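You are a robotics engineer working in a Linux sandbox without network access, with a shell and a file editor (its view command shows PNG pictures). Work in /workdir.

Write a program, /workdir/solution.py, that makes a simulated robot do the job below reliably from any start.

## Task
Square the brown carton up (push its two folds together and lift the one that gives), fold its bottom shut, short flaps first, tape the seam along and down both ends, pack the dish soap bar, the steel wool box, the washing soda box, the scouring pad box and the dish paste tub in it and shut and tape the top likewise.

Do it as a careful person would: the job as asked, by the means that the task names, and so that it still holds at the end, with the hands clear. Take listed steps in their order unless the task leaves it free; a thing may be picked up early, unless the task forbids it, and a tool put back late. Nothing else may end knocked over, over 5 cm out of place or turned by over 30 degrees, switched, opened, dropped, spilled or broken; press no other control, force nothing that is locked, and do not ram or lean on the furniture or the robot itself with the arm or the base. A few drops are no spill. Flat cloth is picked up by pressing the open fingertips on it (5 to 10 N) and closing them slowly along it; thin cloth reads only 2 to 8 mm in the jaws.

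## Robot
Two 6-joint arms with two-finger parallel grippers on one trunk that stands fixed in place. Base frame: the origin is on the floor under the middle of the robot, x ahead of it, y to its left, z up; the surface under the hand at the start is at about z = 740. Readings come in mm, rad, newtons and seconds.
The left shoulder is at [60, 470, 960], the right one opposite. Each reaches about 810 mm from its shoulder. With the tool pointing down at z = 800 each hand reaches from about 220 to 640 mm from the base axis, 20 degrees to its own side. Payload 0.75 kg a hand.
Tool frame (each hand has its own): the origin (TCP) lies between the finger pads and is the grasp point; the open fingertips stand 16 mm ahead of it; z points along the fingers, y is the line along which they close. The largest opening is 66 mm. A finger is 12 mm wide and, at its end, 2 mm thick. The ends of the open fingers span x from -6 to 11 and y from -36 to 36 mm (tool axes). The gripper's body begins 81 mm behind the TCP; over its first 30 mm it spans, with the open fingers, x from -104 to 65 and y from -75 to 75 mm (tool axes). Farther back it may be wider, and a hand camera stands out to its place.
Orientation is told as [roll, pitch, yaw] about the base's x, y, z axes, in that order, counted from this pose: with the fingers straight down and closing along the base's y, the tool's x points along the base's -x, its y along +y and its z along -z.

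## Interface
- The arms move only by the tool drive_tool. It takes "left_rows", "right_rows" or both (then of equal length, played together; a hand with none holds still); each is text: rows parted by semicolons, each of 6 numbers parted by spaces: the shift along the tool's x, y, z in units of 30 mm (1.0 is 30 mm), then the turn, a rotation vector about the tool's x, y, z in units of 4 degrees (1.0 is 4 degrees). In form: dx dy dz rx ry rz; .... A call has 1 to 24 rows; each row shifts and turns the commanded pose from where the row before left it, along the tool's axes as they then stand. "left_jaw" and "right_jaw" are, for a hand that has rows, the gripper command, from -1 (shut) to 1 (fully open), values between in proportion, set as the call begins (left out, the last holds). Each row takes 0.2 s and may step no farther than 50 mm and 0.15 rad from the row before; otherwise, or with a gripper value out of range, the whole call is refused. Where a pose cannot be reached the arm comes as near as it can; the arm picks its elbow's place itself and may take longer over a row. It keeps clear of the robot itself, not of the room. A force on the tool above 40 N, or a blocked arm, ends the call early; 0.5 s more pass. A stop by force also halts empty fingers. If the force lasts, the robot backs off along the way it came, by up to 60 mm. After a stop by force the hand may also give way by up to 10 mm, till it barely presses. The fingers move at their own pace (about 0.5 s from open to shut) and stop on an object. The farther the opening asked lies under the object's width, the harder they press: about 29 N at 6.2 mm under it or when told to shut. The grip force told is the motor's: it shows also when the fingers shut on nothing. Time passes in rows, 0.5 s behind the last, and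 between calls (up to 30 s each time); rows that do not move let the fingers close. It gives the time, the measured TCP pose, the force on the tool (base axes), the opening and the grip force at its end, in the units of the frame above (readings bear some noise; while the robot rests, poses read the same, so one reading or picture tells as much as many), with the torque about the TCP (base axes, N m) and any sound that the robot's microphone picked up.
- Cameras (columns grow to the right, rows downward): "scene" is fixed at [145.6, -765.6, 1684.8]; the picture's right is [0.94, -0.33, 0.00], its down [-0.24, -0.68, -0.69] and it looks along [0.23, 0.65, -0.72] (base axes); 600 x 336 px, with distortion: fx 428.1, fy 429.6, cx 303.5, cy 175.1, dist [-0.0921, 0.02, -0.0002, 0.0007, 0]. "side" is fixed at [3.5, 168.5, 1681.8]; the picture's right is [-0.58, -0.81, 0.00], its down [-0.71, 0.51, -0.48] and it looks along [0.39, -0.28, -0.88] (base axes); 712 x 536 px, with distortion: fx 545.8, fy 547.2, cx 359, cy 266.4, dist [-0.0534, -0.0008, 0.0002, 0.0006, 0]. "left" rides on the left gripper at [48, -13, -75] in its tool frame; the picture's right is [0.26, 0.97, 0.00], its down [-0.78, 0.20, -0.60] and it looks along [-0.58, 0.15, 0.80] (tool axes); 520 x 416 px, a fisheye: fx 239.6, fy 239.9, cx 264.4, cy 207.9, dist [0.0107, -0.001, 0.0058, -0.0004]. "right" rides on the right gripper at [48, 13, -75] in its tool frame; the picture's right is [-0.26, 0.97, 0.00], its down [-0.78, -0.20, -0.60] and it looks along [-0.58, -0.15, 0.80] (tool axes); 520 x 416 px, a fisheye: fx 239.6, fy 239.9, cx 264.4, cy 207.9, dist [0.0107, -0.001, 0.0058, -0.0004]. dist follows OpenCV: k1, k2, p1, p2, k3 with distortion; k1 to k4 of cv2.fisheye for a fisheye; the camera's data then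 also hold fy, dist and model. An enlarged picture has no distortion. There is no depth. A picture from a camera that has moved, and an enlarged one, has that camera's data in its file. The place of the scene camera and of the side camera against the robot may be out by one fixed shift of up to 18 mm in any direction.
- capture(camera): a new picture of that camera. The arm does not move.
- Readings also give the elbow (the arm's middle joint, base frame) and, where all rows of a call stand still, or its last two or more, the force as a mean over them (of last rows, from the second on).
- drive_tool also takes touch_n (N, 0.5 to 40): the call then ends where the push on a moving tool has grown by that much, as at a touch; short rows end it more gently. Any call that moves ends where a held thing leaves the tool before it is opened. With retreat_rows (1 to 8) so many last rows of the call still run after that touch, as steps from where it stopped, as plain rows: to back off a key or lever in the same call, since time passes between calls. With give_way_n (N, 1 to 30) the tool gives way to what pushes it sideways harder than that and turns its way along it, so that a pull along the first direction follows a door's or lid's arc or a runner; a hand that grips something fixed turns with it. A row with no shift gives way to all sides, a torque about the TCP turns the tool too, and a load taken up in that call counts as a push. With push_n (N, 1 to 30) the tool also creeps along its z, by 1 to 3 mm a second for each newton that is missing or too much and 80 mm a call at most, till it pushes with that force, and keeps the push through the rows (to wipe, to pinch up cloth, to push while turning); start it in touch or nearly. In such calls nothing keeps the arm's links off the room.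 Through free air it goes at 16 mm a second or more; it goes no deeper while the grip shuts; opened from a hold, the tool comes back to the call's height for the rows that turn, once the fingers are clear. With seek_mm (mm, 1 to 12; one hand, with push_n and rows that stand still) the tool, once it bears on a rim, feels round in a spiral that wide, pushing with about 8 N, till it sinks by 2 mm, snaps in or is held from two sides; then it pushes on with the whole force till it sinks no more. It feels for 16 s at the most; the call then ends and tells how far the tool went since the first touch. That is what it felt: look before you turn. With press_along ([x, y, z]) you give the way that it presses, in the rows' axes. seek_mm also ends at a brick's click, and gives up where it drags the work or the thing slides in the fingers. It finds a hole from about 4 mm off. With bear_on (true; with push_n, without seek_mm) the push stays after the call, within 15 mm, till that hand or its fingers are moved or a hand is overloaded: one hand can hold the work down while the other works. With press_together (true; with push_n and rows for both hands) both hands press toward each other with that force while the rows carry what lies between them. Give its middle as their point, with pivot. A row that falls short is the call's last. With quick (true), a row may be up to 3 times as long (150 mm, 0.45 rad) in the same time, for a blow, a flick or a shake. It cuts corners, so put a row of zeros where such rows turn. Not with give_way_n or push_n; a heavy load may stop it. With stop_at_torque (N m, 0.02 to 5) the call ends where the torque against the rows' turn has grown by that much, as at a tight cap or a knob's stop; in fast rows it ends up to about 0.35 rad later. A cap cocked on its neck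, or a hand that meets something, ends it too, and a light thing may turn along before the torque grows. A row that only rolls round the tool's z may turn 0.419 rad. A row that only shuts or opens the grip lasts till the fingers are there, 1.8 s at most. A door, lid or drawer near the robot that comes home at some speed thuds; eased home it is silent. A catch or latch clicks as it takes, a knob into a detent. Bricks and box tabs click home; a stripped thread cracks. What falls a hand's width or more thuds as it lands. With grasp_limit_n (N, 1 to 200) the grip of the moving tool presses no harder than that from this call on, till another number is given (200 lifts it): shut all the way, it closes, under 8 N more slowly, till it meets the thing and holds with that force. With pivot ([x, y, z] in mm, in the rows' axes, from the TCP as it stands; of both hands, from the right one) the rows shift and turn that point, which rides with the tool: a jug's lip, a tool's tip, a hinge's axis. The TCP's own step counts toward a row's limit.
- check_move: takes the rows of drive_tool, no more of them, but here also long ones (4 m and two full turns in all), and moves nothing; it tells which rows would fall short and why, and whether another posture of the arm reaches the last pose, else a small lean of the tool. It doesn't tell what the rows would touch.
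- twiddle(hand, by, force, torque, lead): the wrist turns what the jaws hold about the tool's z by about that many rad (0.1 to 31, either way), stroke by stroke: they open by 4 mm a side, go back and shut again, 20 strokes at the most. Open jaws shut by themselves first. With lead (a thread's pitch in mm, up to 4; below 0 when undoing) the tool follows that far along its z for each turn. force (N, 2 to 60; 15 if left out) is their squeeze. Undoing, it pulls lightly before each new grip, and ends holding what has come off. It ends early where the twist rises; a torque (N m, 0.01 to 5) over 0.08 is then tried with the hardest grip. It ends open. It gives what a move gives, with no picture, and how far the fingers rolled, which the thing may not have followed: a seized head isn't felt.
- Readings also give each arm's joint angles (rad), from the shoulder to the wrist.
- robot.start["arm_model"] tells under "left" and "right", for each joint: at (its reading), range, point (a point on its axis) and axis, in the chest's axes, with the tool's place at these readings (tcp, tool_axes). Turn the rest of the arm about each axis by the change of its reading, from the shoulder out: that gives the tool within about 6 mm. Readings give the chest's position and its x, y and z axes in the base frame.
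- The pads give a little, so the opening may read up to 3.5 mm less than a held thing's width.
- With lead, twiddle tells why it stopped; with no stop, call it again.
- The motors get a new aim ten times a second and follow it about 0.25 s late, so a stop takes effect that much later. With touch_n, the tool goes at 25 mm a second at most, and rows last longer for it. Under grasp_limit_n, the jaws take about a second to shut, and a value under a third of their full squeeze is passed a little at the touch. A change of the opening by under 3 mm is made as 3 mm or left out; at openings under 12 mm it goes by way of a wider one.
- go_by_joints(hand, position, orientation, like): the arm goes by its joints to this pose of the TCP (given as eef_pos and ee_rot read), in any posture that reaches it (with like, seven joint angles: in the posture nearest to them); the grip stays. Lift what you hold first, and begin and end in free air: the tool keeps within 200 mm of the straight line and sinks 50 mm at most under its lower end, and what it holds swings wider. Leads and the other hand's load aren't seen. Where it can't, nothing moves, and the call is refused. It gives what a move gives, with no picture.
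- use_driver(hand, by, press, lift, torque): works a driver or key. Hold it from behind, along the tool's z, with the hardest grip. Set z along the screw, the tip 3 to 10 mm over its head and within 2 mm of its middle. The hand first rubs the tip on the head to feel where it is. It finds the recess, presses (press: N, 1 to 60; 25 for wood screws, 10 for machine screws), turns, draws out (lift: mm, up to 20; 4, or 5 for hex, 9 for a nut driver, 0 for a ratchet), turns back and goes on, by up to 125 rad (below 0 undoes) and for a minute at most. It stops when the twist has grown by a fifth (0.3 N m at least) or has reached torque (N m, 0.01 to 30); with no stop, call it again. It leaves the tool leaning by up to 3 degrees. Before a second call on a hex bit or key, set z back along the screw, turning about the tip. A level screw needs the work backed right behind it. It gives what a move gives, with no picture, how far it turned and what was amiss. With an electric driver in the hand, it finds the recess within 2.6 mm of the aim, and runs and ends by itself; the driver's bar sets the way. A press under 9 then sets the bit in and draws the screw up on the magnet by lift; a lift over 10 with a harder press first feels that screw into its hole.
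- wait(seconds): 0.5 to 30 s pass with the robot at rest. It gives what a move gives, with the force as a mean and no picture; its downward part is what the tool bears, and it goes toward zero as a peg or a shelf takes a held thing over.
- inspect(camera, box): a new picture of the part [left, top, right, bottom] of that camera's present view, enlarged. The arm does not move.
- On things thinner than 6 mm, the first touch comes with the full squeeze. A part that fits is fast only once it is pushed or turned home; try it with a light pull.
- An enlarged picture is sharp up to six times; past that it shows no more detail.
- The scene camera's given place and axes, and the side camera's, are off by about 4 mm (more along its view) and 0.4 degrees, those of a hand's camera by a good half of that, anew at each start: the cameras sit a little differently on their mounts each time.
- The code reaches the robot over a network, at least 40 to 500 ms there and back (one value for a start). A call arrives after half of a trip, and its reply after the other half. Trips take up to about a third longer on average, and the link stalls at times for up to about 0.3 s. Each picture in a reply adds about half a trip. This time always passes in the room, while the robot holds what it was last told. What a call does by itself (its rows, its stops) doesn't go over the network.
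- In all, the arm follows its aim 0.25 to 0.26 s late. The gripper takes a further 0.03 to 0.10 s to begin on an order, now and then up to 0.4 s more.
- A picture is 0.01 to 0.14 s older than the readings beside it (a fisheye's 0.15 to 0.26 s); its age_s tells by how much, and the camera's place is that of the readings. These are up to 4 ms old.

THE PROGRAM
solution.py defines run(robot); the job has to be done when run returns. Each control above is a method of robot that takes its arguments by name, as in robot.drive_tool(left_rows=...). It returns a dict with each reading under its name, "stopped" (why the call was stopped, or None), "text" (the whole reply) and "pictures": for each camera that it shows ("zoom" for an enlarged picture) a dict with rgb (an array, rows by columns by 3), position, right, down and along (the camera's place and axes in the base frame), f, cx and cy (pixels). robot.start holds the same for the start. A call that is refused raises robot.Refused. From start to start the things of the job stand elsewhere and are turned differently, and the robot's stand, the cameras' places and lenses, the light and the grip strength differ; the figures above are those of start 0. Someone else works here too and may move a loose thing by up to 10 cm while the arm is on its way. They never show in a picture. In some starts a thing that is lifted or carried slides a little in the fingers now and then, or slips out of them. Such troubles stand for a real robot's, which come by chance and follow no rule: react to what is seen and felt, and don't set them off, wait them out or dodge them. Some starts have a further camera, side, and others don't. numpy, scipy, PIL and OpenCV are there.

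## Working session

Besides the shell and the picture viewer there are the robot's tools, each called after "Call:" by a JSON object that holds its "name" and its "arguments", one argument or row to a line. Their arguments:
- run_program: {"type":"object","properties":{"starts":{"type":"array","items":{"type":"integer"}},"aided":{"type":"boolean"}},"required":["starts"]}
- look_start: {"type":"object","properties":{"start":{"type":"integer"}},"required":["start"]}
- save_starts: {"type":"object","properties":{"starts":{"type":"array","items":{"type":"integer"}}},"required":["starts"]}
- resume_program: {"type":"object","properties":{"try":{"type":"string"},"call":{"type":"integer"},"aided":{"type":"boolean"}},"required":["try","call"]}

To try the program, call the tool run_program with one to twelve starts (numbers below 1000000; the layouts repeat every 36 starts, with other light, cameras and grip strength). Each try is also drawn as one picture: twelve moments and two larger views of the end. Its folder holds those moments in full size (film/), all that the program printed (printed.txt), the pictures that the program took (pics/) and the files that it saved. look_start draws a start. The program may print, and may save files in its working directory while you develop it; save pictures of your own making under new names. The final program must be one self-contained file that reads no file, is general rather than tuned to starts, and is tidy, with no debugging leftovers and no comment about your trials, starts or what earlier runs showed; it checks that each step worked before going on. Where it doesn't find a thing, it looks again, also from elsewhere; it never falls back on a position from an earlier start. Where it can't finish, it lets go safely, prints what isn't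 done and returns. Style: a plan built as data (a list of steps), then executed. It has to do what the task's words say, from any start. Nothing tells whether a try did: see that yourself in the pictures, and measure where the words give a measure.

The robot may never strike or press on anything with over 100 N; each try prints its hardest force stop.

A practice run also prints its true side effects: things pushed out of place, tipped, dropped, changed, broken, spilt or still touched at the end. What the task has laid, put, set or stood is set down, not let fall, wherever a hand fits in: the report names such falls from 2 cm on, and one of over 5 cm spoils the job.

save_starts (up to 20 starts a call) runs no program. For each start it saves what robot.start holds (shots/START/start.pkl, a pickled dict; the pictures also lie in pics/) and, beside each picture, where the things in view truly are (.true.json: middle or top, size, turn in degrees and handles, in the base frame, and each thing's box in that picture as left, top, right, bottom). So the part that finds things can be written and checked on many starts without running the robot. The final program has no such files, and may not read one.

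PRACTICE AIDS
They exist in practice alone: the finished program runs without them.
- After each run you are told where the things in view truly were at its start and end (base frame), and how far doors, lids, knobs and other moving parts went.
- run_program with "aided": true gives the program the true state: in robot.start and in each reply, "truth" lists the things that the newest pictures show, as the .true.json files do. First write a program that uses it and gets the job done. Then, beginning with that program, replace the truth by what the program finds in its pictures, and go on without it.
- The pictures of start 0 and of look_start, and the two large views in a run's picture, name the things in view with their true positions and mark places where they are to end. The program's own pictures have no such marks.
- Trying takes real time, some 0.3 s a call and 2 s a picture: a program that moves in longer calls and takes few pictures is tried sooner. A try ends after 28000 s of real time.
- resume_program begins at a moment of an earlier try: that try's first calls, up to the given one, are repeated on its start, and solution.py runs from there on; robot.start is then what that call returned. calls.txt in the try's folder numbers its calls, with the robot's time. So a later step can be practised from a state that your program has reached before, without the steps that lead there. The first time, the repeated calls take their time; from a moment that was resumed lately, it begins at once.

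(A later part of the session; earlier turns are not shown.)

```bash
cd /workdir && cat src/a_geometry.py src/b_arms.py src/c_rig.py
```

```text
"""Square up a flat carton, tape its bottom, pack five things in it and tape its top."""
import cv2
import numpy as np

# ---------------------------------------------------------------- geometry

X, Y, Z = np.eye(3)
TABLE = 740.0
HANDS = ("left", "right")
SIDES = {"left": 1, "right": -1}


class Trouble(Exception):
    """A step cannot go on."""


def vec(*values):
    return np.array(values, float)


def unit(v):
    return np.asarray(v, float) / np.linalg.norm(v)


def capped(v, length):
    return v * min(1, length / (np.linalg.norm(v) + 1e-9))


def sin(degrees):
    return np.sin(np.radians(degrees))


def cos(degrees):
    return np.cos(np.radians(degrees))


def wrap(degrees, period=360):
    return (degrees + period / 2) % period - period / 2


def heading(degrees):
    return vec(cos(degrees), sin(degrees), 0)


def bearing(v):
    return np.degrees(np.arctan2(v[1], v[0]))


def at_height(p, z):
    return vec(p[0], p[1], z)


def rot_exp(v):
    return cv2.Rodrigues(np.asarray(v, float))[0]


def rot_log(R):
    v = vec(R[2, 1] - R[1, 2], R[0, 2] - R[2, 0], R[1, 0] - R[0, 1]) / 2
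    s, c = np.linalg.norm(v), (np.trace(R) - 1) / 2
    if s < 1e-6:
        return v if c > 0 else cv2.Rodrigues(R)[0].ravel()
    return v * np.arctan2(s, c) / s


def turn(axis, degrees):
    return rot_exp(unit(axis) * np.radians(degrees))


def about_y(a):
    c, s = np.cos(a), np.sin(a)
    return np.array([[c, 0, s], [0, 1, 0], [-s, 0, c]])


def about_z(a):
    c, s = np.cos(a), np.sin(a)
    return np.array([[c, -s, 0], [s, c, 0], [0, 0, 1]])


def tool_frame(fingers, closing):
    """The hand's axes, given the way its fingers point and the line along which they close."""
    z = unit(fingers)
    y = unit(closing - z * (closing @ z))
    return np.c_[np.cross(y, z), y, z]


def pointing(azimuth, dip):
    """An upright hand whose fingers point toward the azimuth, dipped below the level."""
    return tool_frame(heading(azimuth) * cos(dip) - Z * sin(dip), heading(azimuth + 90))


def on_edge(azimuth, dip, side=1):
    """The same hand rolled a quarter turn, so that the flat of a fingertip is what touches."""
    return pointing(azimuth, dip) @ about_z(side * np.pi / 2)


class Spot:
    """A place on the table with a heading; s runs along the heading and t to its left."""

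    def __init__(self, centre, yaw):
        self.centre, self.yaw = at_height(centre, 0), yaw
        self.along, self.across = heading(yaw), heading(yaw + 90)

    def at(self, s, t, z):
        return self.centre + s * self.along + t * self.across + z * Z

    def place(self, points):
        return self.centre + points @ np.array([self.along, self.across, Z])

    def local(self, point):
        return (point - self.centre) @ np.c_[self.along, self.across, Z]

    def toward(self, other, share):
        return Spot(self.centre + share * (other.centre - self.centre), self.yaw + share * wrap(other.yaw - self.yaw))

    def near(self, other, mm, degrees):
        return np.linalg.norm(self.centre - other.centre) < mm and abs(wrap(self.yaw - other.yaw)) < degrees


# ---------------------------------------------------------------- arms

TIP = vec(3, 0, 16)                                    # fingertips in the tool frame
JOINT_STIFFNESS = vec(150, 200, 350, 55, 150, 20)      # N m / rad
JOINT_LAG = vec(2.5, 8, 7, 1, 4, 2) / 1000             # rad lost to friction
SHOULDER_LIFT = vec(0, 1, 0, 0, 0, 0)                  # the joint that carries the arm's weight
NO_PUSH = np.zeros(6)
HAND_DOWN = np.diag([-1.0, 1, -1])
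WRIST_BENT = vec(0, 0, 0, 0, 1, 0)                     # picks the usual one of the two wrist postures


class Arm:
    """Kinematics of one arm, and what it was last told."""

    def __init__(self, name, start):
        model = start["arm_model"][name]
        used = [0, 1, 3, 4, 5, 6]
        points = np.array(model["point"])[used]
        self.name = name
        self.shoulder = points[1] + start["chest position"]
        self.limits = np.array(model["range"])[used]
        self.upper = np.linalg.norm(points[2] - points[1])
        self.fore = np.linalg.norm(points[4] - points[2])
        self.hand = np.linalg.norm(np.array(model["tcp"]) - points[4])
        self.crank = np.arcsin(59.6 / self.upper)      # the upper arm is cranked forward
        self.signs = vec(-1, 1, 1, -1, 1, -1) if name == "left" else np.ones(6)   # the left arm counts mirrored
        self.set_errors(np.zeros(17))
        self.trim = np.zeros(6)
        self.way = np.zeros(6)                         # the way each joint last moved
        self.push = NO_PUSH
        self.told = self.aim_q = None

    def set_errors(self, errors):
        """How the real arm departs from its drawing: in its joints, at its base and in its camera's seat."""
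        self.errors, self.offset, self.base_shift, self.seat_shift = errors, errors[:6], errors[8:11], errors[14:]
        self.base_tilt, self.seat_turn = rot_exp([*errors[6:8], 0]), rot_exp(errors[11:14])

    def true_pose(self, q):
        """Where the tool truly is at these motor angles."""
        p, R = self.forward(q + self.offset)
        return self.shoulder + self.base_shift + self.base_tilt @ (p - self.shoulder), self.base_tilt @ R

    def true_angles(self, p, R, near=WRIST_BENT):
        """The motor angles that truly bring the tool to the pose."""
        p = self.shoulder + (p - self.shoulder - self.base_shift) @ self.base_tilt
        return self.inverse(p, self.base_tilt.T @ R, near) - self.offset

    def chain(self, q):
        base = about_z(q[0])
        upper = base @ about_y(q[1] + self.crank)
        fore = base @ about_y(q[1] + q[2])
        rolled = fore @ about_z(q[3])
        R = rolled @ about_y(q[4]) @ about_z(q[5])
        elbow = self.shoulder + self.upper * upper[:, 2]
        wrist = elbow + self.fore * fore[:, 2]
        points = [self.shoulder, self.shoulder, elbow, wrist, wrist, wrist]
        axes = [Z, base[:, 1], base[:, 1], fore[:, 2], rolled[:, 1], R[:, 2]]
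        return wrist + self.hand * R[:, 2], R, np.array(points), np.array(axes)

    def forward(self, q):
        return self.chain(q)[:2]

    def stretch(self, p, R):
        return np.linalg.norm(p - self.hand * R[:, 2] - self.shoulder)

    def solutions(self, p, R):
        """Both wrist postures that give the pose, whether or not the joints allow them."""
        w = p - self.hand * R[:, 2] - self.shoulder
        span = min(np.linalg.norm(w), self.upper + self.fore - 1e-6)
        bend = np.arccos((span ** 2 - self.upper ** 2 - self.fore ** 2) / (2 * self.upper * self.fore))
        lead = np.arctan2(self.fore * np.sin(bend), self.upper + self.fore * np.cos(bend))
        q0 = np.arctan2(w[1], w[0])
        q1 = np.arctan2(np.hypot(w[0], w[1]), w[2]) - lead - self.crank
        q2 = bend + self.crank
        M = (about_z(q0) @ about_y(q1 + q2)).T @ R
        pitch = np.arccos(np.clip(M[2, 2], -1, 1))
        return [vec(q0, q1, q2, np.arctan2(s * M[1, 2], s * M[0, 2]), s * pitch,
                    np.arctan2(s * M[2, 1], -s * M[2, 0])) for s in (1, -1)]

    def inverse(self, p, R, near):
        return min(self.solutions(p, R), key=lambda q: abs(q[3] - near[3]) + 3 * abs(q[4] - near[4]))

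    def room(self, q):
        """How far (rad) the posture is from the nearest joint limit."""
        return min((q - self.limits[:, 0]).min(), (self.limits[:, 1] - q).min())

    def reaches(self, waypoint, stretch=572):
        p, R = waypoint[:2]
        return self.stretch(p, R) < stretch and self.room(self.true_angles(p, R)) > 0.015

    def command(self, q, way, push):
        """The pose to ask for so that the soft joints come to rest at q while the tool exerts push."""
        p, _, points, axes = self.chain(q)
        torque = np.cross(axes, p - points) @ push[:3] / 1000 + axes @ push[3:]
        load = SHOULDER_LIFT * 1.3e-3 * np.hypot(*(points[4] - self.shoulder)[:2]) / 62
        sag = 1.385 * load - SHOULDER_LIFT * 4.9e-3
        return self.forward(q + (JOINT_LAG + load) * way - sag + self.trim + torque / JOINT_STIFFNESS)


def wrench(R, point, force):
    """Force and moment at the TCP when a point of the tool exerts the force."""
    return np.r_[force, np.cross(R @ point, force) / 1000]


def way(place, R, force=(0, 0, 0), point=TIP):
    """A waypoint that brings a point of the tool to the place, where it exerts the force."""
    return place - R @ point, R, wrench(R, point, force)


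def shifted(waypoint, shift):
    return waypoint[0] + shift, waypoint[1], waypoint[2]


def looking(hand, target, azimuth, dip, distance, roll=0):
    """A waypoint at which the hand's camera sees the target past the open fingers."""
    toward = pointing(azimuth, dip)
    return way(target - distance * toward[:, 2], toward @ about_z(np.radians(roll)) @ about_y(np.radians(12)),
               point=vec(48, -13 * SIDES[hand], -75))


PARKED = {hand: looking(hand, vec(410, 30, 790), -70 * side, 46, 480) for hand, side in SIDES.items()}


class Rig:
    """Both arms, driven through waypoints in true coordinates."""

    def __init__(self, robot):
        self.robot, self.now = robot, robot.start
        self.arms = {hand: Arm(hand, robot.start) for hand in HANDS}
        self.sounds = ""
        for hand in HANDS:
            self.take_over(hand)

    def call(self, name, **arguments):
        reply = getattr(self.robot, name)(**arguments)
        if "left_eef_pos" in reply:
            self.now = reply
        self.sounds += " ".join(line for line in reply["text"].split("\n") if "heard" in line)
        return reply

    def reading(self, hand):
        roll, pitch, yaw = self.now[hand + "_ee_rot"]
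        R = about_z(yaw) @ about_y(pitch) @ rot_exp(X * roll) @ HAND_DOWN
        return vec(*self.now[hand + "_eef_pos"]), R

    def angles(self, hand):
        arm = self.arms[hand]
        return arm.inverse(*self.reading(hand), arm.signs * np.delete(self.now[hand + "_joint angles"], 2))

    def pose(self, hand):
        return self.arms[hand].true_pose(self.angles(hand))

    def tip(self, hand, point=TIP):
        p, R = self.pose(hand)
        return p + R @ point

    def force(self, hand):
        return vec(*self.now[hand + "_force"])

    def opening(self, hand):
        return self.now[hand + "_grip_width"]

    def aim(self, hand):
        arm = self.arms[hand]
        return (*arm.true_pose(arm.aim_q), arm.push)

    def lag(self, hand):
        """How far the fingertips stand from where they were sent."""
        p, R, _ = self.aim(hand)
        return self.tip(hand) - p - R @ TIP

    def take_over(self, hand):
        """Go on from the measured pose, which is what the robot is holding."""
        arm = self.arms[hand]
        arm.told, arm.aim_q = self.reading(hand), self.angles(hand)
        arm.way, arm.push = np.zeros(6), NO_PUSH

    def leg(self, hand, start, q, goal):
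        """The way between two waypoints, as a function of the share done: straight, or by the joints in a wide turn."""
        arm = self.arms[hand]
        spin = rot_log(start[1].T @ goal[1])
        change = arm.true_angles(*goal[:2]) - q

        def at(share):
            p, R = start[0] + (goal[0] - start[0]) * share, start[1] @ rot_exp(spin * share)
            if np.linalg.norm(spin) > 0.7 and 0 < share < 1:
                swung, R = arm.true_pose(q + change * share)
                p = at_height(swung, max(swung[2], p[2]))
            return p, R, start[2] + (goal[2] - start[2]) * share
        return at

    def move(self, left=(), right=(), step=30, spin=7, hold=0, jaws=None, **options):
        """Run the hands through their waypoints together. Tells whether they went all the way."""
        routes = {hand: route for hand, route in zip(HANDS, (left, right)) if len(route)}
        rows = {hand: [(self.aim(hand), self.arms[hand].aim_q, self.arms[hand].way)] for hand in routes}
        for index in range(max(map(len, routes.values()))):
            count, legs = 1, {}
            for hand, route in routes.items():
                goal, (start, q, _) = route[min(index, len(route) - 1)], rows[hand][-1]
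                legs[hand] = self.leg(hand, start, q, goal)
                marks = [legs[hand](share) for share in np.linspace(0, 1, 7)]
                for a, b in zip(marks, marks[1:]):
                    needs = (np.linalg.norm(b[0] - a[0]) / step, np.degrees(np.linalg.norm(rot_log(a[1].T @ b[1]))) / spin,
                             np.linalg.norm(b[2][:3] - a[2][:3]) / 4)
                    count = max(count, int(np.ceil(6 * max(needs) - 1e-6)))
            for hand in routes:
                for k in range(1, count + 1):
                    waypoint, (_, before, trend) = legs[hand](k / count), rows[hand][-1]
                    q = self.arms[hand].true_angles(*waypoint[:2], before)
                    rows[hand].append((waypoint, q, np.clip(trend + (q - before) / 0.005, -1, 1)))
        return self.play({hand: found[1:] + found[-1:] * hold for hand, found in rows.items()}, jaws or {}, options)

    def play(self, rows, jaws, options):
        total = len(next(iter(rows.values())))
        for part in np.array_split(np.arange(total), -(-total // 24)):
            arguments = dict(options)
            for hand in rows:
                arm, words = self.arms[hand], []
                for index in part:
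                    (_, _, arm.push), arm.aim_q, arm.way = rows[hand][index]
                    (p, R), (goal_p, goal_R) = arm.told, arm.command(arm.aim_q, arm.way, arm.push)
                    shift, spin = capped(R.T @ (goal_p - p), 49), capped(rot_log(R.T @ goal_R), 0.148)
                    words.append(" ".join(f"{x:.5f}" for x in np.r_[shift / 30, np.degrees(spin) / 4]))
                    arm.told = p + R @ shift, R @ rot_exp(spin)
                arguments[hand + "_rows"] = ";".join(words)
                if hand in jaws:
                    arguments[hand + "_jaw"] = float(np.clip(jaws[hand] / 33 - 1, -1, 1))
            reply = self.call("drive_tool", **arguments)
            if reply["stopped"] or "out of reach" in reply["text"]:
                self.regain(rows, reply)
                return False
        return True

    def regain(self, hands, reply):
        """After a call that ended early, make the robot hold a pose that is known."""
        if "now the measured one" in reply["text"]:
            for hand in HANDS:
                self.take_over(hand)
            return
        for hand in hands:
            self.take_over(hand)
            try:
                self.call("go_by_joints", hand=hand, position=list(self.now[hand + "_eef_pos"]),
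                          orientation=list(self.now[hand + "_ee_rot"]), like=list(self.now[hand + "_joint angles"]))
            except self.robot.Refused:
                pass

    def go(self, hand, *route, jaw=None, **options):
        return self.move(**{hand: route}, jaws=None if jaw is None else {hand: jaw}, **options)

    def park(self, *hands):
        """Open the hands and bring them to where they are out of the way and see the work."""
        away = [hand for hand in hands or HANDS if np.linalg.norm(self.aim(hand)[0] - PARKED[hand][0]) > 1]
        if away:
            self.move(**{hand: [PARKED[hand]] for hand in away}, jaws=dict.fromkeys(away, 66), step=40, spin=8, hold=2)

    def both(self, *stages, **options):
        """Run both hands through stages, each a function from a hand's side (1 left, -1 right) to its waypoint."""
        return self.move(**{hand: [stage(side) for stage in stages] for hand, side in SIDES.items()}, **options)

    def shift(self, hand, by, **options):
        return self.go(hand, shifted(self.aim(hand), by), **options)

    def grip(self, hand, width, **options):
        return self.go(hand, self.aim(hand), jaw=width, hold=2, **options)

    def settle(self, *hands, within=1.5):
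        """Work off what friction and sag have left of the way, in free air."""
        for _ in range(3):
            rows = {}
            for hand in hands:
                arm = self.arms[hand]
                if np.linalg.norm(self.pose(hand)[0] - self.aim(hand)[0]) > within:
                    error = arm.aim_q - self.angles(hand)
                    large = abs(error) > 0.0015
                    arm.trim = np.clip(arm.trim + error * large * np.where(error * arm.way > 0, 1, 0.5), -0.04, 0.04)
                    rows[hand] = [(self.aim(hand), arm.aim_q, np.where(large, np.sign(error), arm.way))] * 2
            if not rows:
                return
            self.play(rows, {}, {})

    def wait(self, seconds):
        self.call("wait", seconds=seconds)
```

```bash
cd /workdir && cat src/m_job.py
```

```text
# ---------------------------------------------------------------- the carton
# The carton is a Spot headed along its seam, toward its left end; its across points to the near side.

PLUS_EDGE, MINUS_EDGE = vec(9, 0, 16), vec(-3, 0, 16)  # the two corners of a fingertip
TAPING_YAW = 145                                       # at this heading the right arm can follow the whole seam


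class Job:
    """What is known about the table as the work goes on."""

    def __init__(self, robot):
        self.rig = Rig(robot)
        self.eyes = Eyes(self.rig)
        self.box = self.hinge = self.gun = self.gun_home = self.held = None
        self.flaps = UPRIGHT
        self.goods = {}

    def beside_goods(self, yaw, gap, nearest):
        """A place for the carton that leaves the gap to the goods on the table."""
        spot = Spot(vec(self.eyes.table_near + 110, nearest), yaw)
        corners = np.concatenate([np.zeros((0, 3))] + [corners_of(solids(good.shape(), at)) for good, at in self.goods.items()])
        while (abs(spot.local(corners)[:, :2]) < vec(HALF_LENGTH, HALF_WIDTH) + gap).all(1).any():
            spot = Spot(spot.centre + 3 * Y, yaw)
        return spot

    def station(self, yaw):
        return Spot(self.beside_goods(TAPING_YAW, 25, 30).centre, yaw)

    def see_box(self, guess, flaps, hands=HANDS):
        self.box, self.flaps = self.eyes.standing(guess, self.hinge, flaps, hands)

    def lane(self):
        """The carton's seam, headed the way the tape is laid; its across points to the far side."""
        return Spot(self.box.centre, self.box.yaw - 180)

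    def note(self, tag, **where):
        pass


def survey(job):
    job.box, job.gun = job.eyes.survey()
    job.gun_home = job.gun
    job.goods = job.eyes.goods(GOODS, solids(lying_carton(2), job.box) + solids(gun_bulk(), job.gun))
    job.rig.park()


def slide_box(job, goal, top, newtons):
    """Slide the carton to the goal under a fingertip of each hand."""
    rig, start = job.rig, job.box

    def press(share, lift, force=0):
        def stage(side):
            here, ahead = (start.toward(goal, part).at(side * 88, 0, top + lift) for part in (share, share + 0.1))
            drag = 0.35 * capped(ahead - here, 1) * (share > 0)
            return way(here, pointing(-50 * side, 62), force * (drag - Z))
        return stage

    rig.both(press(0, 120), press(0, 25), jaws={"left": 0, "right": 0})
    rig.both(press(0, 2), press(0, -2, newtons), step=10, hold=1)
    rig.both(*[press(share, -2, newtons) for share in np.linspace(0.1, 1, 6)], step=10, hold=2)
    rig.both(press(1, 10), press(1, 60), step=20)


def line_up(job):
    """Bring the flat carton to where both hands can get at its folds."""
    goal = Spot(vec(408, job.eyes.table_left - 202), 90)
    for _ in range(4):
        if job.box.near(goal, 8, 3):
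            return
        slide_box(job, goal, TABLE + 10, 8)
        job.box = job.eyes.flat_carton(goal)
    raise Trouble("the flat carton could not be lined up")


def square_up(job):
    """Push the folds together, lift the one that gives, and bend the creases past square so that they stay."""
    rig, flat = job.rig, job.box

    def leaning(degrees):
        return tool_frame(flat.along * sin(degrees) - Z * cos(degrees), flat.across)

    def left(s, lift=0, lean=22):
        return way(flat.at(s, 0, TABLE + 12 * sin(lean) - 3 + lift), leaning(-lean), point=PLUS_EDGE)

    def right(s, lift=0):
        return way(flat.at(s, 0, TABLE + 12 * sin(26) - 3 + lift), leaning(26), point=MINUS_EDGE)

    def raised(angle, down):
        """Both hands with the short walls at that angle, while the carton slides to the right."""
        s = 167 - 60 * min(1, (angle - 15) / 70)
        foot = flat.at(s, 0, TABLE + 3.5)
        corner = flat.at(s - 200 - 142 * cos(angle), 0, TABLE + 3.5 + 142 * sin(angle))
        bite = np.interp(angle, [15, 45, 90], [12, 8, 5])
        return (left(s - bite, 0, np.interp(angle, [35, 75], [22, 42])),
                way(corner + bite * unit(foot - corner) - down * Z, leaning(np.interp(angle, [35, 90], [26, 35])),
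                    point=MINUS_EDGE))

    def on_top(angle, down):
        return way(flat.at(-47 - 140 * cos(angle), 0, TABLE + 7 + 140 * sin(angle) - down), leaning(-28), point=MINUS_EDGE)

    rig.move([left(180, 160), left(180, 60)], [right(-178, 160), right(-178, 60)], jaws={"left": 50, "right": 50})
    rig.move([left(180)], [right(-178)], step=10, hold=1)
    rig.move([left(160)], [right(-163)], step=5, hold=1)
    rig.move([left(156), left(153)], [right(-159, 20), right(-154, 32)], step=5, hold=1)
    job.note("opened")
    stages = [raised(angle, np.interp(angle, [70, 88], [0, 18])) for angle in (20, 28, 36, 44, 52, 60, 68, 76, 82, 88)]
    rig.move(*zip(*stages), step=8)
    rig.go("right", raised(90, 30)[1], step=8)
    job.note("up")
    foot = rig.aim("left")
    rig.go("left", shifted(foot, 40 * flat.along + 15 * Z), shifted(foot, 150 * flat.along + 100 * Z), step=15)
    rig.go("left", way(flat.at(240, 0, 960), leaning(-28)), on_top(96, -60), on_top(96, -10))
    rig.go("left", on_top(96, 22), step=8)
    corner = raised(94, 0)[1]
    rig.go("right", shifted(corner, -12 * Z), shifted(corner, 25 * Z - 15 * flat.along), step=8)
    rig.go("right", shifted(corner, 110 * Z - 160 * flat.along))
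    rig.go("left", *[on_top(*stage) for stage in ((100, 22), (110, 20), (116, 18), (124, 14), (132, 11), (138, 10))], step=6)
    job.note("over")
    rig.wait(12)
    rig.go("left", *[on_top(*stage) for stage in ((130, 4), (120, 2), (110, 0), (100, -4), (94, -10), (100, -30))], step=8)
    rig.go("left", on_top(120, -110))
    job.box, fold = job.eyes.tube(Spot(flat.at(5, 0, 0), flat.yaw))


def stand_bottom_up(job):
    """Pinch the upper bottom flap of the lying tube, and swing it up till the tube stands."""
    rig, start, goal = job.rig, job.box, job.station(90)
    aside = np.clip(60 - start.centre[1], -40, 20)

    def pinching(share, lift=0, back=0):
        spot, rolled = start.toward(goal, share), 90 * share
        swung = turn(spot.along, rolled)
        middle = spot.at(0, 0, TABLE + HALF_WIDTH * cos(rolled) + HALF_HEIGHT * sin(rolled) + lift)
        dip = 20 * (1 - share)
        R = swung @ tool_frame(heading(spot.yaw - 118) * cos(dip) - Z * sin(dip), Z)
        return way(middle + swung @ (aside * spot.along + 96 * spot.across + 71.75 * Z) - back * R[:, 2], R)

    rig.go("left", shifted(pinching(0, 0, 50), 110 * Z), pinching(0, 0, 45), jaw=36)
    rig.settle("left")
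    rig.go("left", pinching(0), step=10)
    rig.settle("left")
    rig.grip("left", 0)
    job.note("pinched")
    rig.go("left", pinching(0, 18), *[pinching(share, 18) for share in np.linspace(0.1, 1, 10)], step=14, spin=5)
    rig.go("left", pinching(1, 4), pinching(1, -4), step=6, hold=1)
    rig.grip("left", 36)
    rig.go("left", pinching(1, 50, 15), step=15)
    job.hinge = ON_FLAPS
    job.see_box(goal, UPRIGHT)


def on_flap(hinge, out, R, angle, reach, bite=0, newtons=0):
    """A waypoint with the fingertips on the outside of a flap at that angle, that far from its hinge."""
    normal = out * cos(angle) + Z * sin(angle)
    return way(hinge + reach * (Z * cos(angle) - out * sin(angle)) + (3 - bite) * normal, R, -newtons * normal)


def on_short_flap(job, side, angle, bite=0, newtons=0, reach=36, t=0):
    out, lean = side * job.box.along, np.interp(angle, [60, 120], [25, 10])
    return on_flap(job.box.at(side * 101.75, t, job.hinge - BOARD), out,
                   tool_frame(-Z * cos(lean) - out * sin(lean), job.box.along), angle, reach, bite, newtons)


def push_short_flaps_level(job, t=0):
    def pushing(angle, bite=0, newtons=0, reach=36):
        return lambda side: on_short_flap(job, side, angle, bite, newtons, reach, t)

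    job.rig.both(pushing(0, -30, reach=110), pushing(0, -15), jaws={"left": 0, "right": 0})
    job.rig.settle(*HANDS)
    job.rig.both(pushing(0), pushing(15, 0, 3), *[pushing(angle, 0, 4) for angle in (30, 45, 60, 75, 90)], step=8, hold=1)


def fold_short_flaps(job):
    """Push both short flaps well past level, so that they spring back only to level."""
    def pushing(angle, bite=0, newtons=0):
        return lambda side: on_short_flap(job, side, angle, bite, newtons)

    push_short_flaps_level(job)
    job.rig.both(*[pushing(angle, 0, 4) for angle in (105, 120, 135)], pushing(140, 4, 10), step=8, hold=1)
    job.note("over")
    job.rig.wait(12)
    job.rig.both(*[pushing(angle, -4) for angle in (120, 100, 80)], pushing(70, -90), step=12)
    job.see_box(job.box, (0, 89, 0, 89))


def fold_short_flaps_on_goods(job):
    """Only the left flap has room to go past level; the right one is held down till the near long flap traps it."""
    rig, box = job.rig, job.box

    def near_flap(angle, bite=0, newtons=0, reach=54):
        return on_flap(box.at(60, 71.75, job.hinge), box.across, pointing(box.yaw - 180, 55), angle, reach, bite, newtons)

    push_short_flaps_level(job, -25)
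    rig.go("right", on_short_flap(job, -1, 102, 2, 18, t=-25), step=8, hold=1)
    rig.go("left", *[on_short_flap(job, 1, angle, 0, 4, t=-25) for angle in (105, 120, 135)],
           on_short_flap(job, 1, 142, 3, 8, t=-25), step=8, hold=1)
    job.note("over")
    rig.wait(12)
    rig.go("left", *[on_short_flap(job, 1, angle, -4, t=-25) for angle in (120, 100, 80)],
           on_short_flap(job, 1, 70, -100, t=-25), step=12)
    rig.go("left", near_flap(0, -30, reach=115), near_flap(0, -18))
    rig.settle("left")
    job.note("behind")
    rig.go("left", near_flap(0), *[near_flap(angle, 0, 6) for angle in (15, 30, 45, 60, 75, 88)], step=8, hold=1)
    job.note("trapped")
    rig.wait(6)
    rig.move([near_flap(60, -8), near_flap(45, -80)],
             [on_short_flap(job, -1, 80, -4, t=-25), on_short_flap(job, -1, 70, -100, t=-25)], step=15)
    job.see_box(box, (0, 88, 50, 88))


def take_far_flap(job, goal):
    """The left hand pinches the far long flap and takes the carton to the goal by it."""
    rig, start = job.rig, job.box

    def pinching(share, z):
        spot = start.toward(goal, share)
        return way(spot.at(30, -71.75, job.hinge + z), tool_frame(-0.45 * spot.along - Z, -spot.across))

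    rig.go("left", pinching(0, 95), jaw=36)
    rig.settle("left")
    rig.go("left", pinching(0, 40), step=15)
    rig.settle("left")
    rig.grip("left", 0)
    rig.go("left", *[pinching(share, 41) for share in np.linspace(0.1, 1, 10)], step=14, hold=1)
    rig.settle("left")
    job.box = goal
    job.note("turned")


def let_flap_go(job):
    p, R, _ = job.rig.aim("left")
    job.rig.go("left", (p, R, NO_PUSH), jaw=36, hold=2)
    job.rig.shift("left", -65 * R[:, 2])


def bring_box(job, goal):
    for _ in range(3):
        if job.box.near(goal, 14, 6):
            return
        take_far_flap(job, goal)
        let_flap_go(job)
        job.see_box(goal, job.flaps)
    raise Trouble("the carton could not be put in place")


def on_lid(job, s, t, lift, newtons=0):
    lane = job.lane()
    return way(lane.at(s, t, job.hinge + lift), on_edge(lane.yaw - 80, 45, -1), -newtons * Z)


def fold_long_flaps(job):
    """Turn the carton for taping and fold its long flaps. The left hand ends up holding both down."""
    rig = job.rig

    def pushing(hand, angle, bite=0, newtons=0, reach=54):
        lane, side = job.lane(), SIDES[hand]
        R = on_lid(job, 0, 0, 0)[1] if hand == "left" else pointing(lane.yaw + 90, 45)
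        return on_flap(lane.at(5 + 35 * side, side * 71.75, job.hinge), side * lane.across, R, angle, reach, bite, newtons)

    def fold(hand, start):
        rig.go(hand, pushing(hand, 0, -50, reach=120), pushing(hand, start, -15), jaw=0)
        rig.settle(hand)
        rig.go(hand, pushing(hand, start), *[pushing(hand, angle, 0, 7) for angle in np.arange(start + 12, 80, 13)],
               pushing(hand, 90, 0, 20), step=7, hold=1)
        job.note(hand + " folded")

    near = job.flaps[2]
    take_far_flap(job, job.station(TAPING_YAW))
    p, R, _ = rig.aim("left")
    rig.go("left", way(p + R @ TIP - 3 * Z, R, -10 * Z), hold=1)
    fold("right", max(0, near - 10))
    job.box = Spot(job.box.centre + job.box.across * (rig.lag("left") @ job.box.across), job.box.yaw)
    let_flap_go(job)
    job.see_box(job.box, (0, 90, 90, 90), ["left"])
    fold("left", 0)
    rig.go("left", on_lid(job, 40, 17, 7), on_lid(job, 42, -9, 9), on_lid(job, 42, -9, 2, 20), step=8, hold=1)
    rig.go("right", pushing("right", 90, -14), pushing("right", 60, -90), step=15)
    job.note("held")
    job.see_box(job.box, SHUT, ["right"])


def turn_over(job):
    """Squeeze the end walls between the fingertips, lift the carton and roll it half a turn."""
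    rig = job.rig
    for _ in range(3):
        if job.box.near(job.station(90), 25, 12):
            break
        slide_box(job, job.station(90), ON_FLAPS + BOARD, 6)
        job.see_box(job.station(90), SHUT)
    start, goal = job.box, job.beside_goods(90, 18, 10)

    def squeezing(share, lift, gap=-2, newtons=10):
        spot = start.toward(goal, share)

        def stage(side):
            R = pointing(spot.yaw + 90 + 90 * side, 25) @ about_z(-side * np.radians(85 + 190 * share))
            return way(spot.at(side * (HALF_LENGTH + gap), 0, 828 + lift), R, -side * newtons * spot.along)
        return stage

    rig.both(squeezing(0, 130, 40, 0), squeezing(0, 0, 15, 0), jaws={"left": 0, "right": 0})
    rig.settle(*HANDS)
    rig.both(squeezing(0, 0, 2, 0), squeezing(0, 0), step=5, hold=1)
    job.note("squeezed")
    rig.both(squeezing(0, 40), step=10)
    rig.both(*[squeezing(share, 40) for share in np.linspace(0.1, 0.5, 5)], hold=1)
    job.note("half")
    rig.both(*[squeezing(share, 40) for share in np.linspace(0.6, 1, 5)], hold=3)
    job.note("rolled")
    rig.both(squeezing(1, 8), squeezing(1, -4), step=6, hold=1)
    rig.both(squeezing(1, -2, 10, 0), squeezing(1, 20, 40, 0), squeezing(1, 150, 60, 0), step=20)
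    job.hinge = ON_BOTTOM
    job.see_box(goal, UPRIGHT)
```

```bash
cd /workdir && cat src/n_gun.py src/o_pack.py src/z_plan.py
```

```text
# ---------------------------------------------------------------- the tape gun

END_GRIP, MID_GRIP = -165, -113                        # places along the handle
HANGING = vec(520, -170, 1080)


def on_handle(gun, s, dip, lift=0):
    return way(gun.at(s, HANDLE_SIDE, 768 + lift), pointing(gun.yaw, dip))


def see_gun(job, guess, hand="right"):
    job.gun = job.eyes.gun(guess, hand, job.hinge + 110 if job.hinge else 860)


def drag(rig, hand, touch, slide, R, newtons):
    """Press a fingertip on a thing's top and slide the thing over the table."""
    back = 110 * Z - 60 * unit(at_height(R[:, 2], 0))
    rig.go(hand, way(touch + back, R), way(touch + 25 * Z, R), jaw=0)
    rig.settle(hand)
    rig.go(hand, way(touch + 3 * Z, R), way(touch - 2 * Z, R, -newtons * Z), step=6, hold=1)
    rig.go(hand, way(touch - 2 * Z + slide, R, newtons * (0.5 * unit(slide) - Z)), step=6, hold=1)
    rig.go(hand, way(touch + slide + 20 * Z, R), way(touch + slide + back, R), step=20)


def drag_gun(job, goal):
    """The left hand drags the gun by its hub, if it reaches that far."""
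    arm, slide = job.rig.arms["left"], goal.centre - job.gun.centre
    offset = max((at_height(gun.centre - arm.shoulder, 0) for gun in (job.gun, goal)), key=np.linalg.norm)
    touch = job.gun.at(0, 0, 797) - unit(offset) * np.clip(np.linalg.norm(offset) - 730, 0, 28)
    R = on_edge(bearing(offset), 46)
    if not all(arm.reaches(way(place, R), 588) for place in (touch, touch + slide)):
        return False
    job.rig.park("right")
    drag(job.rig, "left", touch, slide, R, 7)
    see_gun(job, goal, "left")
    job.rig.park("left")
    return True


def draw_gun_nearer(job):
    """Where the right hand cannot get round the handle, the left drags the gun toward it."""
    def beyond(gun):
        return np.hypot(*(gun.at(HANDLE_END, HANDLE_SIDE, 0) - job.rig.arms["right"].shoulder)[:2]) - 705

    for _ in range(3):
        goal = job.gun
        while beyond(goal) > 0:
            goal = Spot(goal.centre - (vec(4, 1, 0) if goal.centre[0] > 610 else 4 * Y), goal.yaw)
        if beyond(job.gun) < 15 or not drag_gun(job, goal):
            return


def swing_handle(job, yaw):
    """Hook a finger round the end of the handle and swing the gun about its roll."""
    rig, gun, side = job.rig, job.gun, np.sign(job.gun.yaw - yaw)

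    def hooked(angle, slack=0, lift=0):
        corner = Spot(gun.centre, angle).at(HANDLE_END, HANDLE_SIDE - 10 * side, 772 + lift)
        for ease in np.linspace(0, 1, 11):
            azimuth, dip = min(angle, 62) - 24 * ease, 48 - 16 * ease
            if side < 0:
                azimuth = min(angle, 70) - 20 * ease
            waypoint = way(corner + 12 * heading(azimuth if side > 0 else angle) + side * (31 - slack) * heading(azimuth + 90),
                           pointing(azimuth, dip))
            if rig.arms["right"].reaches(waypoint, 572 + 16 * ease):
                break
        return waypoint

    rig.go("right", shifted(hooked(gun.yaw, 10), vec(-40, -40, 110)), hooked(gun.yaw, 10, 35), jaw=66)
    rig.settle("right")
    rig.go("right", hooked(gun.yaw, 10), step=10)
    rig.go("right", *[hooked(angle) for angle in np.linspace(gun.yaw, yaw, 6)], step=8, hold=1)
    job.note("swung", at=gun.at(-60, 0, 780))
    rig.go("right", hooked(yaw, 15), shifted(hooked(yaw, 15), vec(-25, -25, 90)), step=20)
    see_gun(job, Spot(gun.centre, yaw))


def take_handle(job, s, dip):
    rig, gun = job.rig, job.gun
    rig.go("right", shifted(on_handle(gun, s, dip), 130 * Z - 50 * gun.along), on_handle(gun, s, dip, 35), jaw=56)
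    rig.settle("right")
    rig.go("right", on_handle(gun, s, dip), step=10)
    rig.settle("right")
    rig.grip("right", 0)
    job.note("gripped", at=gun.at(-60, 0, 780))


def let_handle_go(job):
    p, R, _ = job.rig.aim("right")
    job.rig.go("right", (p, R, NO_PUSH), jaw=56, hold=2)
    job.rig.go("right", (p + 45 * Z - 15 * R[:, 2], R, NO_PUSH), (p + 120 * Z - 60 * R[:, 2], R, NO_PUSH), step=20)


def handle_dip(job, gun, s):
    """The steepest dip at which the right hand reaches that place on the handle, if any."""
    return next((dip for dip in range(48, 35, -2) if job.rig.arms["right"].reaches(on_handle(gun, s, dip), 580)), None)


def slide_gun(job, goal):
    """Take the gun by the end of its handle and slide it over the table."""
    start = job.gun
    take_handle(job, END_GRIP, handle_dip(job, start, END_GRIP))
    stages = [start.toward(goal, share) for share in np.linspace(0.25, 1, 4)]
    job.rig.go("right", *[on_handle(gun, END_GRIP, handle_dip(job, gun, END_GRIP) or 36, 2) for gun in stages],
               step=8, spin=3, hold=1)
    let_handle_go(job)
    see_gun(job, goal)


def lay_gun_ready(job):
    """Bring the gun to lie so that the right hand can take the middle of its handle."""
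    arm = job.rig.arms["right"]
    see_gun(job, job.gun)
    for _ in range(6):
        gun = job.gun
        if gun.yaw < 72 and arm.reaches(on_handle(gun, MID_GRIP, 47), 578):
            return
        if gun.yaw < 72 and handle_dip(job, gun, END_GRIP):
            while not arm.reaches(on_handle(gun, MID_GRIP, 47), 566):
                gun = Spot(gun.at(-4, 0, 0), gun.yaw)
            slide_gun(job, gun)
        else:
            swing_handle(job, min(62, gun.yaw - 8))
    raise Trouble("the tape gun could not be brought within reach")


def make_gun_ready(job):
    lay_gun_ready(job)
    job.rig.park()


def take_gun(job):
    """Lift the gun by its handle and let it swing plumb between the fingers."""
    rig = job.rig
    lay_gun_ready(job)
    take_handle(job, MID_GRIP, 47)
    gun = job.gun
    grip, pivot = gun.at(MID_GRIP, HANDLE_SIDE, 0), gun.local(rig.tip("right", TIP - 3 * Z))
    rig.go("right", way(grip + 880 * Z, pointing(gun.yaw, 47), 3 * Z),
           way(grip + 990 * Z - 20 * gun.along, pointing(gun.yaw - 5, 42), 5 * Z),
           way(HANGING, pointing(55, 24), 5 * Z), step=10, spin=3, hold=3)
    rig.grip("right", 0, grasp_limit_n=14)
    rig.wait(1.5)
    rig.grip("right", 0, grasp_limit_n=200)
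    R = rig.pose("right")[1]
    down = unit(R.T @ -Z * [1, 0, 1])
    axes = np.c_[down, Y, np.cross(down, Y)]
    job.held = job.eyes.held_gun(TIP - 3 * Z - axes @ vec(pivot[0], HANDLE_SIDE, pivot[2]), axes)
    job.note("plumb", at=HANGING - 100 * Z)


def rolling(job, s, z, lean, forward=0, up=0):
    """A waypoint with the held gun's roller on the lane, the handle leaning forward and the roller pushing so."""
    lane, (origin, axes) = job.lane(), job.held
    along = -Z * cos(lean) - lane.along * sin(lean)
    R = np.c_[along, np.cross(lane.across, along), lane.across] @ axes.T
    p, R, push = way(lane.at(s, 0, job.hinge + z), R, forward * lane.along + (up + 1) * Z, origin + axes @ ROLLER)
    return p, R, push + wrench(R, origin + axes @ GUN_WEIGHT_AT, 5 * Z)


def tape_seam(job):
    """Roll the gun up the near end wall, along the seam and down the far end wall, and tear the tape off."""
    rig = job.rig

    def roll(*stages, step=5, hold=1):
        rig.go("right", *[rolling(job, *stage) for stage in stages], step=step, spin=3, hold=hold)
        job.note("roll %d %d" % stages[-1][:2], at=job.lane().at(stages[-1][0], 0, job.hinge + 40))

    rig.go("right", shifted(rig.aim("right"), (job.hinge + 275 - HANGING[2]) * Z), rolling(job, -60, 60, 5),
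           rolling(job, -140, 40, 5), rolling(job, -135, -58, 5), step=15, spin=3, hold=2)
    roll((-120, -58, 5), (-108, -58, 5, 6), hold=2)
    roll((-108, 0, 5, 6, 2), (-108, 14, 5, 4, 2))
    roll((-100, 18, 6, 3), (-85, 16, 8, 2, -3), step=4)
    roll((-70, 14, 10, 2, -7), (-30, 14, 10, 2, -7))
    rig.go("left", on_lid(job, 42, -9, 12), on_lid(job, 30, 48, 12), on_lid(job, 30, 50, 2, 22), step=10, hold=1)
    roll((30, 14, 30, 2, -7), (85, 14, 50, 2, -7), step=6)
    roll((103, 12, 56, 0, -5), (112, 6, 58, -2, -4), (112, -4, 60, -5, -2), step=4)
    roll((108, -15, 60, -6, -2), (108, -60, 60, -6, -2))
    roll((114, -60, 45, -4), (125, -60, 32, -2))
    roll((160, -55, 25), step=8)
    rig.go("right", rolling(job, 175, 0, 10), step=12, spin=3)
    rig.go("left", on_lid(job, 30, 50, 20), on_lid(job, 0, 150, 120), step=20)
    rig.park("left")
    job.flaps = SHUT


def lay_gun_down(job):
    """Stand the gun on its roller and let it lean over till it lies where it was taken."""
    rig, gun = job.rig, job.gun
    origin, axes = job.held
    length = np.linalg.norm((origin + axes @ ROLLER - TIP) * [1, 0, 1])
    hang = np.degrees(np.arctan2(axes[2, 0], axes[0, 0]))

    def lowering(ahead, height, dip, carried):
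        return way(gun.at(MID_GRIP + ahead, HANDLE_SIDE, height), pointing(gun.yaw, dip), carried * Z)

    def leaning(tilt):
        return TABLE + 10 + length * cos(tilt) + 25 * sin(tilt)

    rig.go("right", lowering(-20, TABLE + length + 70, hang, 5), lowering(35, TABLE + length + 45, hang - 22, 5), step=12, spin=3)
    job.note("tilted", at=gun.at(-20, 0, 850))
    rig.go("right", lowering(45, leaning(24), hang - 20, 4), step=6, spin=3, hold=1)
    job.note("standing", at=gun.at(-20, 0, 850))
    rig.go("right", lowering(0, leaning(42), 10, 3), step=6, spin=3, hold=1)
    job.note("leaning", at=gun.at(-20, 0, 850))
    rig.go("right", lowering(0, 850, 28, 3), lowering(0, 800, 42, 3), lowering(0, 768, 47, 1), step=7, spin=3, hold=2)
    job.note("lying", at=gun.at(-20, 0, 800))
    let_handle_go(job)
    job.held = None
    see_gun(job, gun)


def put_gun_back(job):
    """Slide and swing the lying gun back to where it was found."""
    home = job.gun_home
    for _ in range(3):
        gun = job.gun
        back = Spot(home.centre, gun.yaw)
        goal = next((gun.toward(back, share) for share in np.linspace(1, 0, 11)
                     if handle_dip(job, gun.toward(back, share), END_GRIP)), gun)
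        if gun.yaw < 75 and not gun.near(goal, 15, 90):
            slide_gun(job, goal)
        if abs(job.gun.yaw - home.yaw) > 10:
            swing_handle(job, home.yaw)
        if not job.gun.near(home, 25, 90):
            drag_gun(job, Spot(home.centre, job.gun.yaw))
        if job.gun.near(home, 28, 14):
            return job.rig.park()
    raise Trouble("the tape gun is not quite back in its place")


# ---------------------------------------------------------------- the goods
# The hand fits into the carton only near its middle, leaning back, with its fingers closing along the seam.

FLOOR = TABLE + 2 * BOARD
CARRY_HEIGHT = 975


def grip_point(good):
    """How far beyond the middle of a good, and how far below its top, the fingers take it."""
    return (0, 14) if good.is_round else (good.size[0] / 2 - 14, 10)


def taking(good, spot, azimuth, lift=0):
    ahead, down = grip_point(good)
    return way(at_height(spot.centre, TABLE + good.size[2] - down + lift) + ahead * heading(azimuth),
               pointing(azimuth, 70 if good.is_round else 58))


def in_box(box, s, t, z, dip):
    return way(box.at(s, -t, z), pointing(box.yaw - 90, dip))


def place_for_packing(job):
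    """Bring the carton to where the right hand reaches into it."""
    arm = job.rig.arms["right"]
    places = [job.box] + [job.beside_goods(yaw, 15, 0) for yaw in (90, 165)]
    bring_box(job, next((box for box in places if arm.reaches(in_box(box, 17, 46, 830, 62), 580)), places[-1]))


def pick(job, good):
    """Take one of the goods off the table, drawing it nearer first if need be."""
    rig, arm = job.rig, job.rig.arms["right"]
    for _ in range(6):
        others = solids(standing_carton(job.hinge, UPRIGHT), job.box) + solids(gun_bulk(), job.gun)
        others += [solid for other, spot in job.goods.items() if other is not good for solid in solids(other.shape(), spot)]
        spot = job.eyes.good(good, job.goods[good], others) if good in job.goods else None
        if not spot:
            job.goods.update(job.eyes.goods([good], others, 960))
            continue
        job.goods[good] = spot
        outward = bearing(spot.centre - arm.shoulder)
        azimuth = outward if good.is_round else outward + wrap(spot.yaw - outward - 10, 180) + 10
        nearer = next(mm for mm in range(0, 400, 5) if arm.reaches(shifted(taking(good, spot, azimuth, 30), -mm * heading(outward)), 578))
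        if nearer:
            slide, top = -(nearer + 15) * heading(outward), at_height(spot.centre, TABLE + good.size[2] + 2)
            drag(rig, "right", top, slide, on_edge(outward, 48), 4)
            job.goods[good] = Spot(spot.centre + slide, spot.yaw)
            continue
        back = -45 * heading(outward)
        rig.go("right", shifted(taking(good, spot, azimuth, 100), back), taking(good, spot, azimuth, 25), jaw=66)
        rig.settle("right")
        rig.go("right", taking(good, spot, azimuth), step=8)
        rig.settle("right")
        rig.grip("right", 0)
        job.note("taken", at=spot.at(0, 0, 800))
        if abs(rig.opening("right") - good.size[1] + 1.5) < 5:
            rig.go("right", taking(good, spot, azimuth, 45), shifted(taking(good, spot, azimuth, 120), back), step=15)
            del job.goods[good]
            return
        rig.grip("right", 66)
        rig.go("right", shifted(taking(good, spot, azimuth, 100), back))
    raise Trouble(f"the {good.name} could not be picked up")


def pack(job, good, s, below=None, end=0):
    """Set one of the goods down at s along the seam, on the floor or on another, and push it to an end (1 left, -1 right)."""
    rig = job.rig
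    pick(job, good)
    job.see_box(job.box, job.flaps, ["left"])
    box, top = job.box, FLOOR + good.size[2] + (below.size[2] if below else 0)
    z = top - grip_point(good)[1]
    t, dip, entry = (31, 73, 76) if good.is_round else (46, 61, 68)
    rig.go("right", shifted(in_box(box, s, t, CARRY_HEIGHT, dip), -130 * Y), in_box(box, s, t - 4, CARRY_HEIGHT, dip), step=22, spin=6)
    rig.go("right", in_box(box, s, t - 4, 900, entry), step=15, spin=4)
    rig.settle("right")
    job.note("over box")
    rig.go("right", in_box(box, s, t - 4, 850, entry), in_box(box, s, t, z + 15, dip), in_box(box, s, t, z, dip), step=8, spin=3, hold=1)
    job.note("down")
    rig.grip("right", min(66, good.size[1] + 12))
    if end:
        behind, ahead = s - end * (good.size[1] / 2 + 10), end * (97 - good.size[1] - 37)
        rig.go("right", in_box(box, s, t, top + 10, dip), step=10, hold=1)
        rig.go("right", in_box(box, behind, t, top + 10, dip), jaw=0, step=10, hold=2)
        rig.go("right", in_box(box, behind, t, z + 2, dip), step=8, hold=1)
        job.note("behind")
        for share in (0.33, 0.67, 1):
            rig.go("right", in_box(box, behind + share * (ahead - behind), t, z + 2, dip), jaw=66 * share, step=5)
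        job.note("pushed")
        s = ahead - 5 * end
    rig.go("right", in_box(box, s, t, z + 25, dip), in_box(box, s, t - 4, 860, entry), step=12)
    rig.go("right", in_box(box, s, t - 4, 950, entry), shifted(in_box(box, s, t, CARRY_HEIGHT, dip), -130 * Y))


def place_for_closing(job):
    job.see_box(job.box, job.flaps)
    bring_box(job, Spot(vec(375, 10), 90))


# ---------------------------------------------------------------- the plan

PLAN = [
    ("look the table over", survey),
    ("line the flat carton up", line_up),
    ("draw the tape gun nearer", draw_gun_nearer),
    ("square the carton up", square_up),
    ("stand it bottom up", stand_bottom_up),
    ("fold the short bottom flaps", fold_short_flaps),
    ("lay the tape gun ready", make_gun_ready),
    ("fold the long bottom flaps", fold_long_flaps),
    ("take the tape gun", take_gun),
    ("tape the bottom", tape_seam),
    ("lay the tape gun down", lay_gun_down),
    ("turn the carton over", turn_over),
    ("place it for packing", place_for_packing),
    ("pack the dish soap bar", pack, SOAP, 17, None, 1),
    ("pack the washing soda box", pack, SODA, -17, None, -1),
    ("pack the steel wool box", pack, WOOL, -10),
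    ("pack the scouring pad box", pack, PADS, -17, WOOL, -1),
    ("pack the dish paste tub", pack, TUB, -5, WOOL),
    ("place the carton for closing", place_for_closing),
    ("fold the short top flaps", fold_short_flaps_on_goods),
    ("fold the long top flaps", fold_long_flaps),
    ("take the tape gun again", take_gun),
    ("tape the top", tape_seam),
    ("lay the tape gun down again", lay_gun_down),
    ("put the tape gun back", put_gun_back),
]
```

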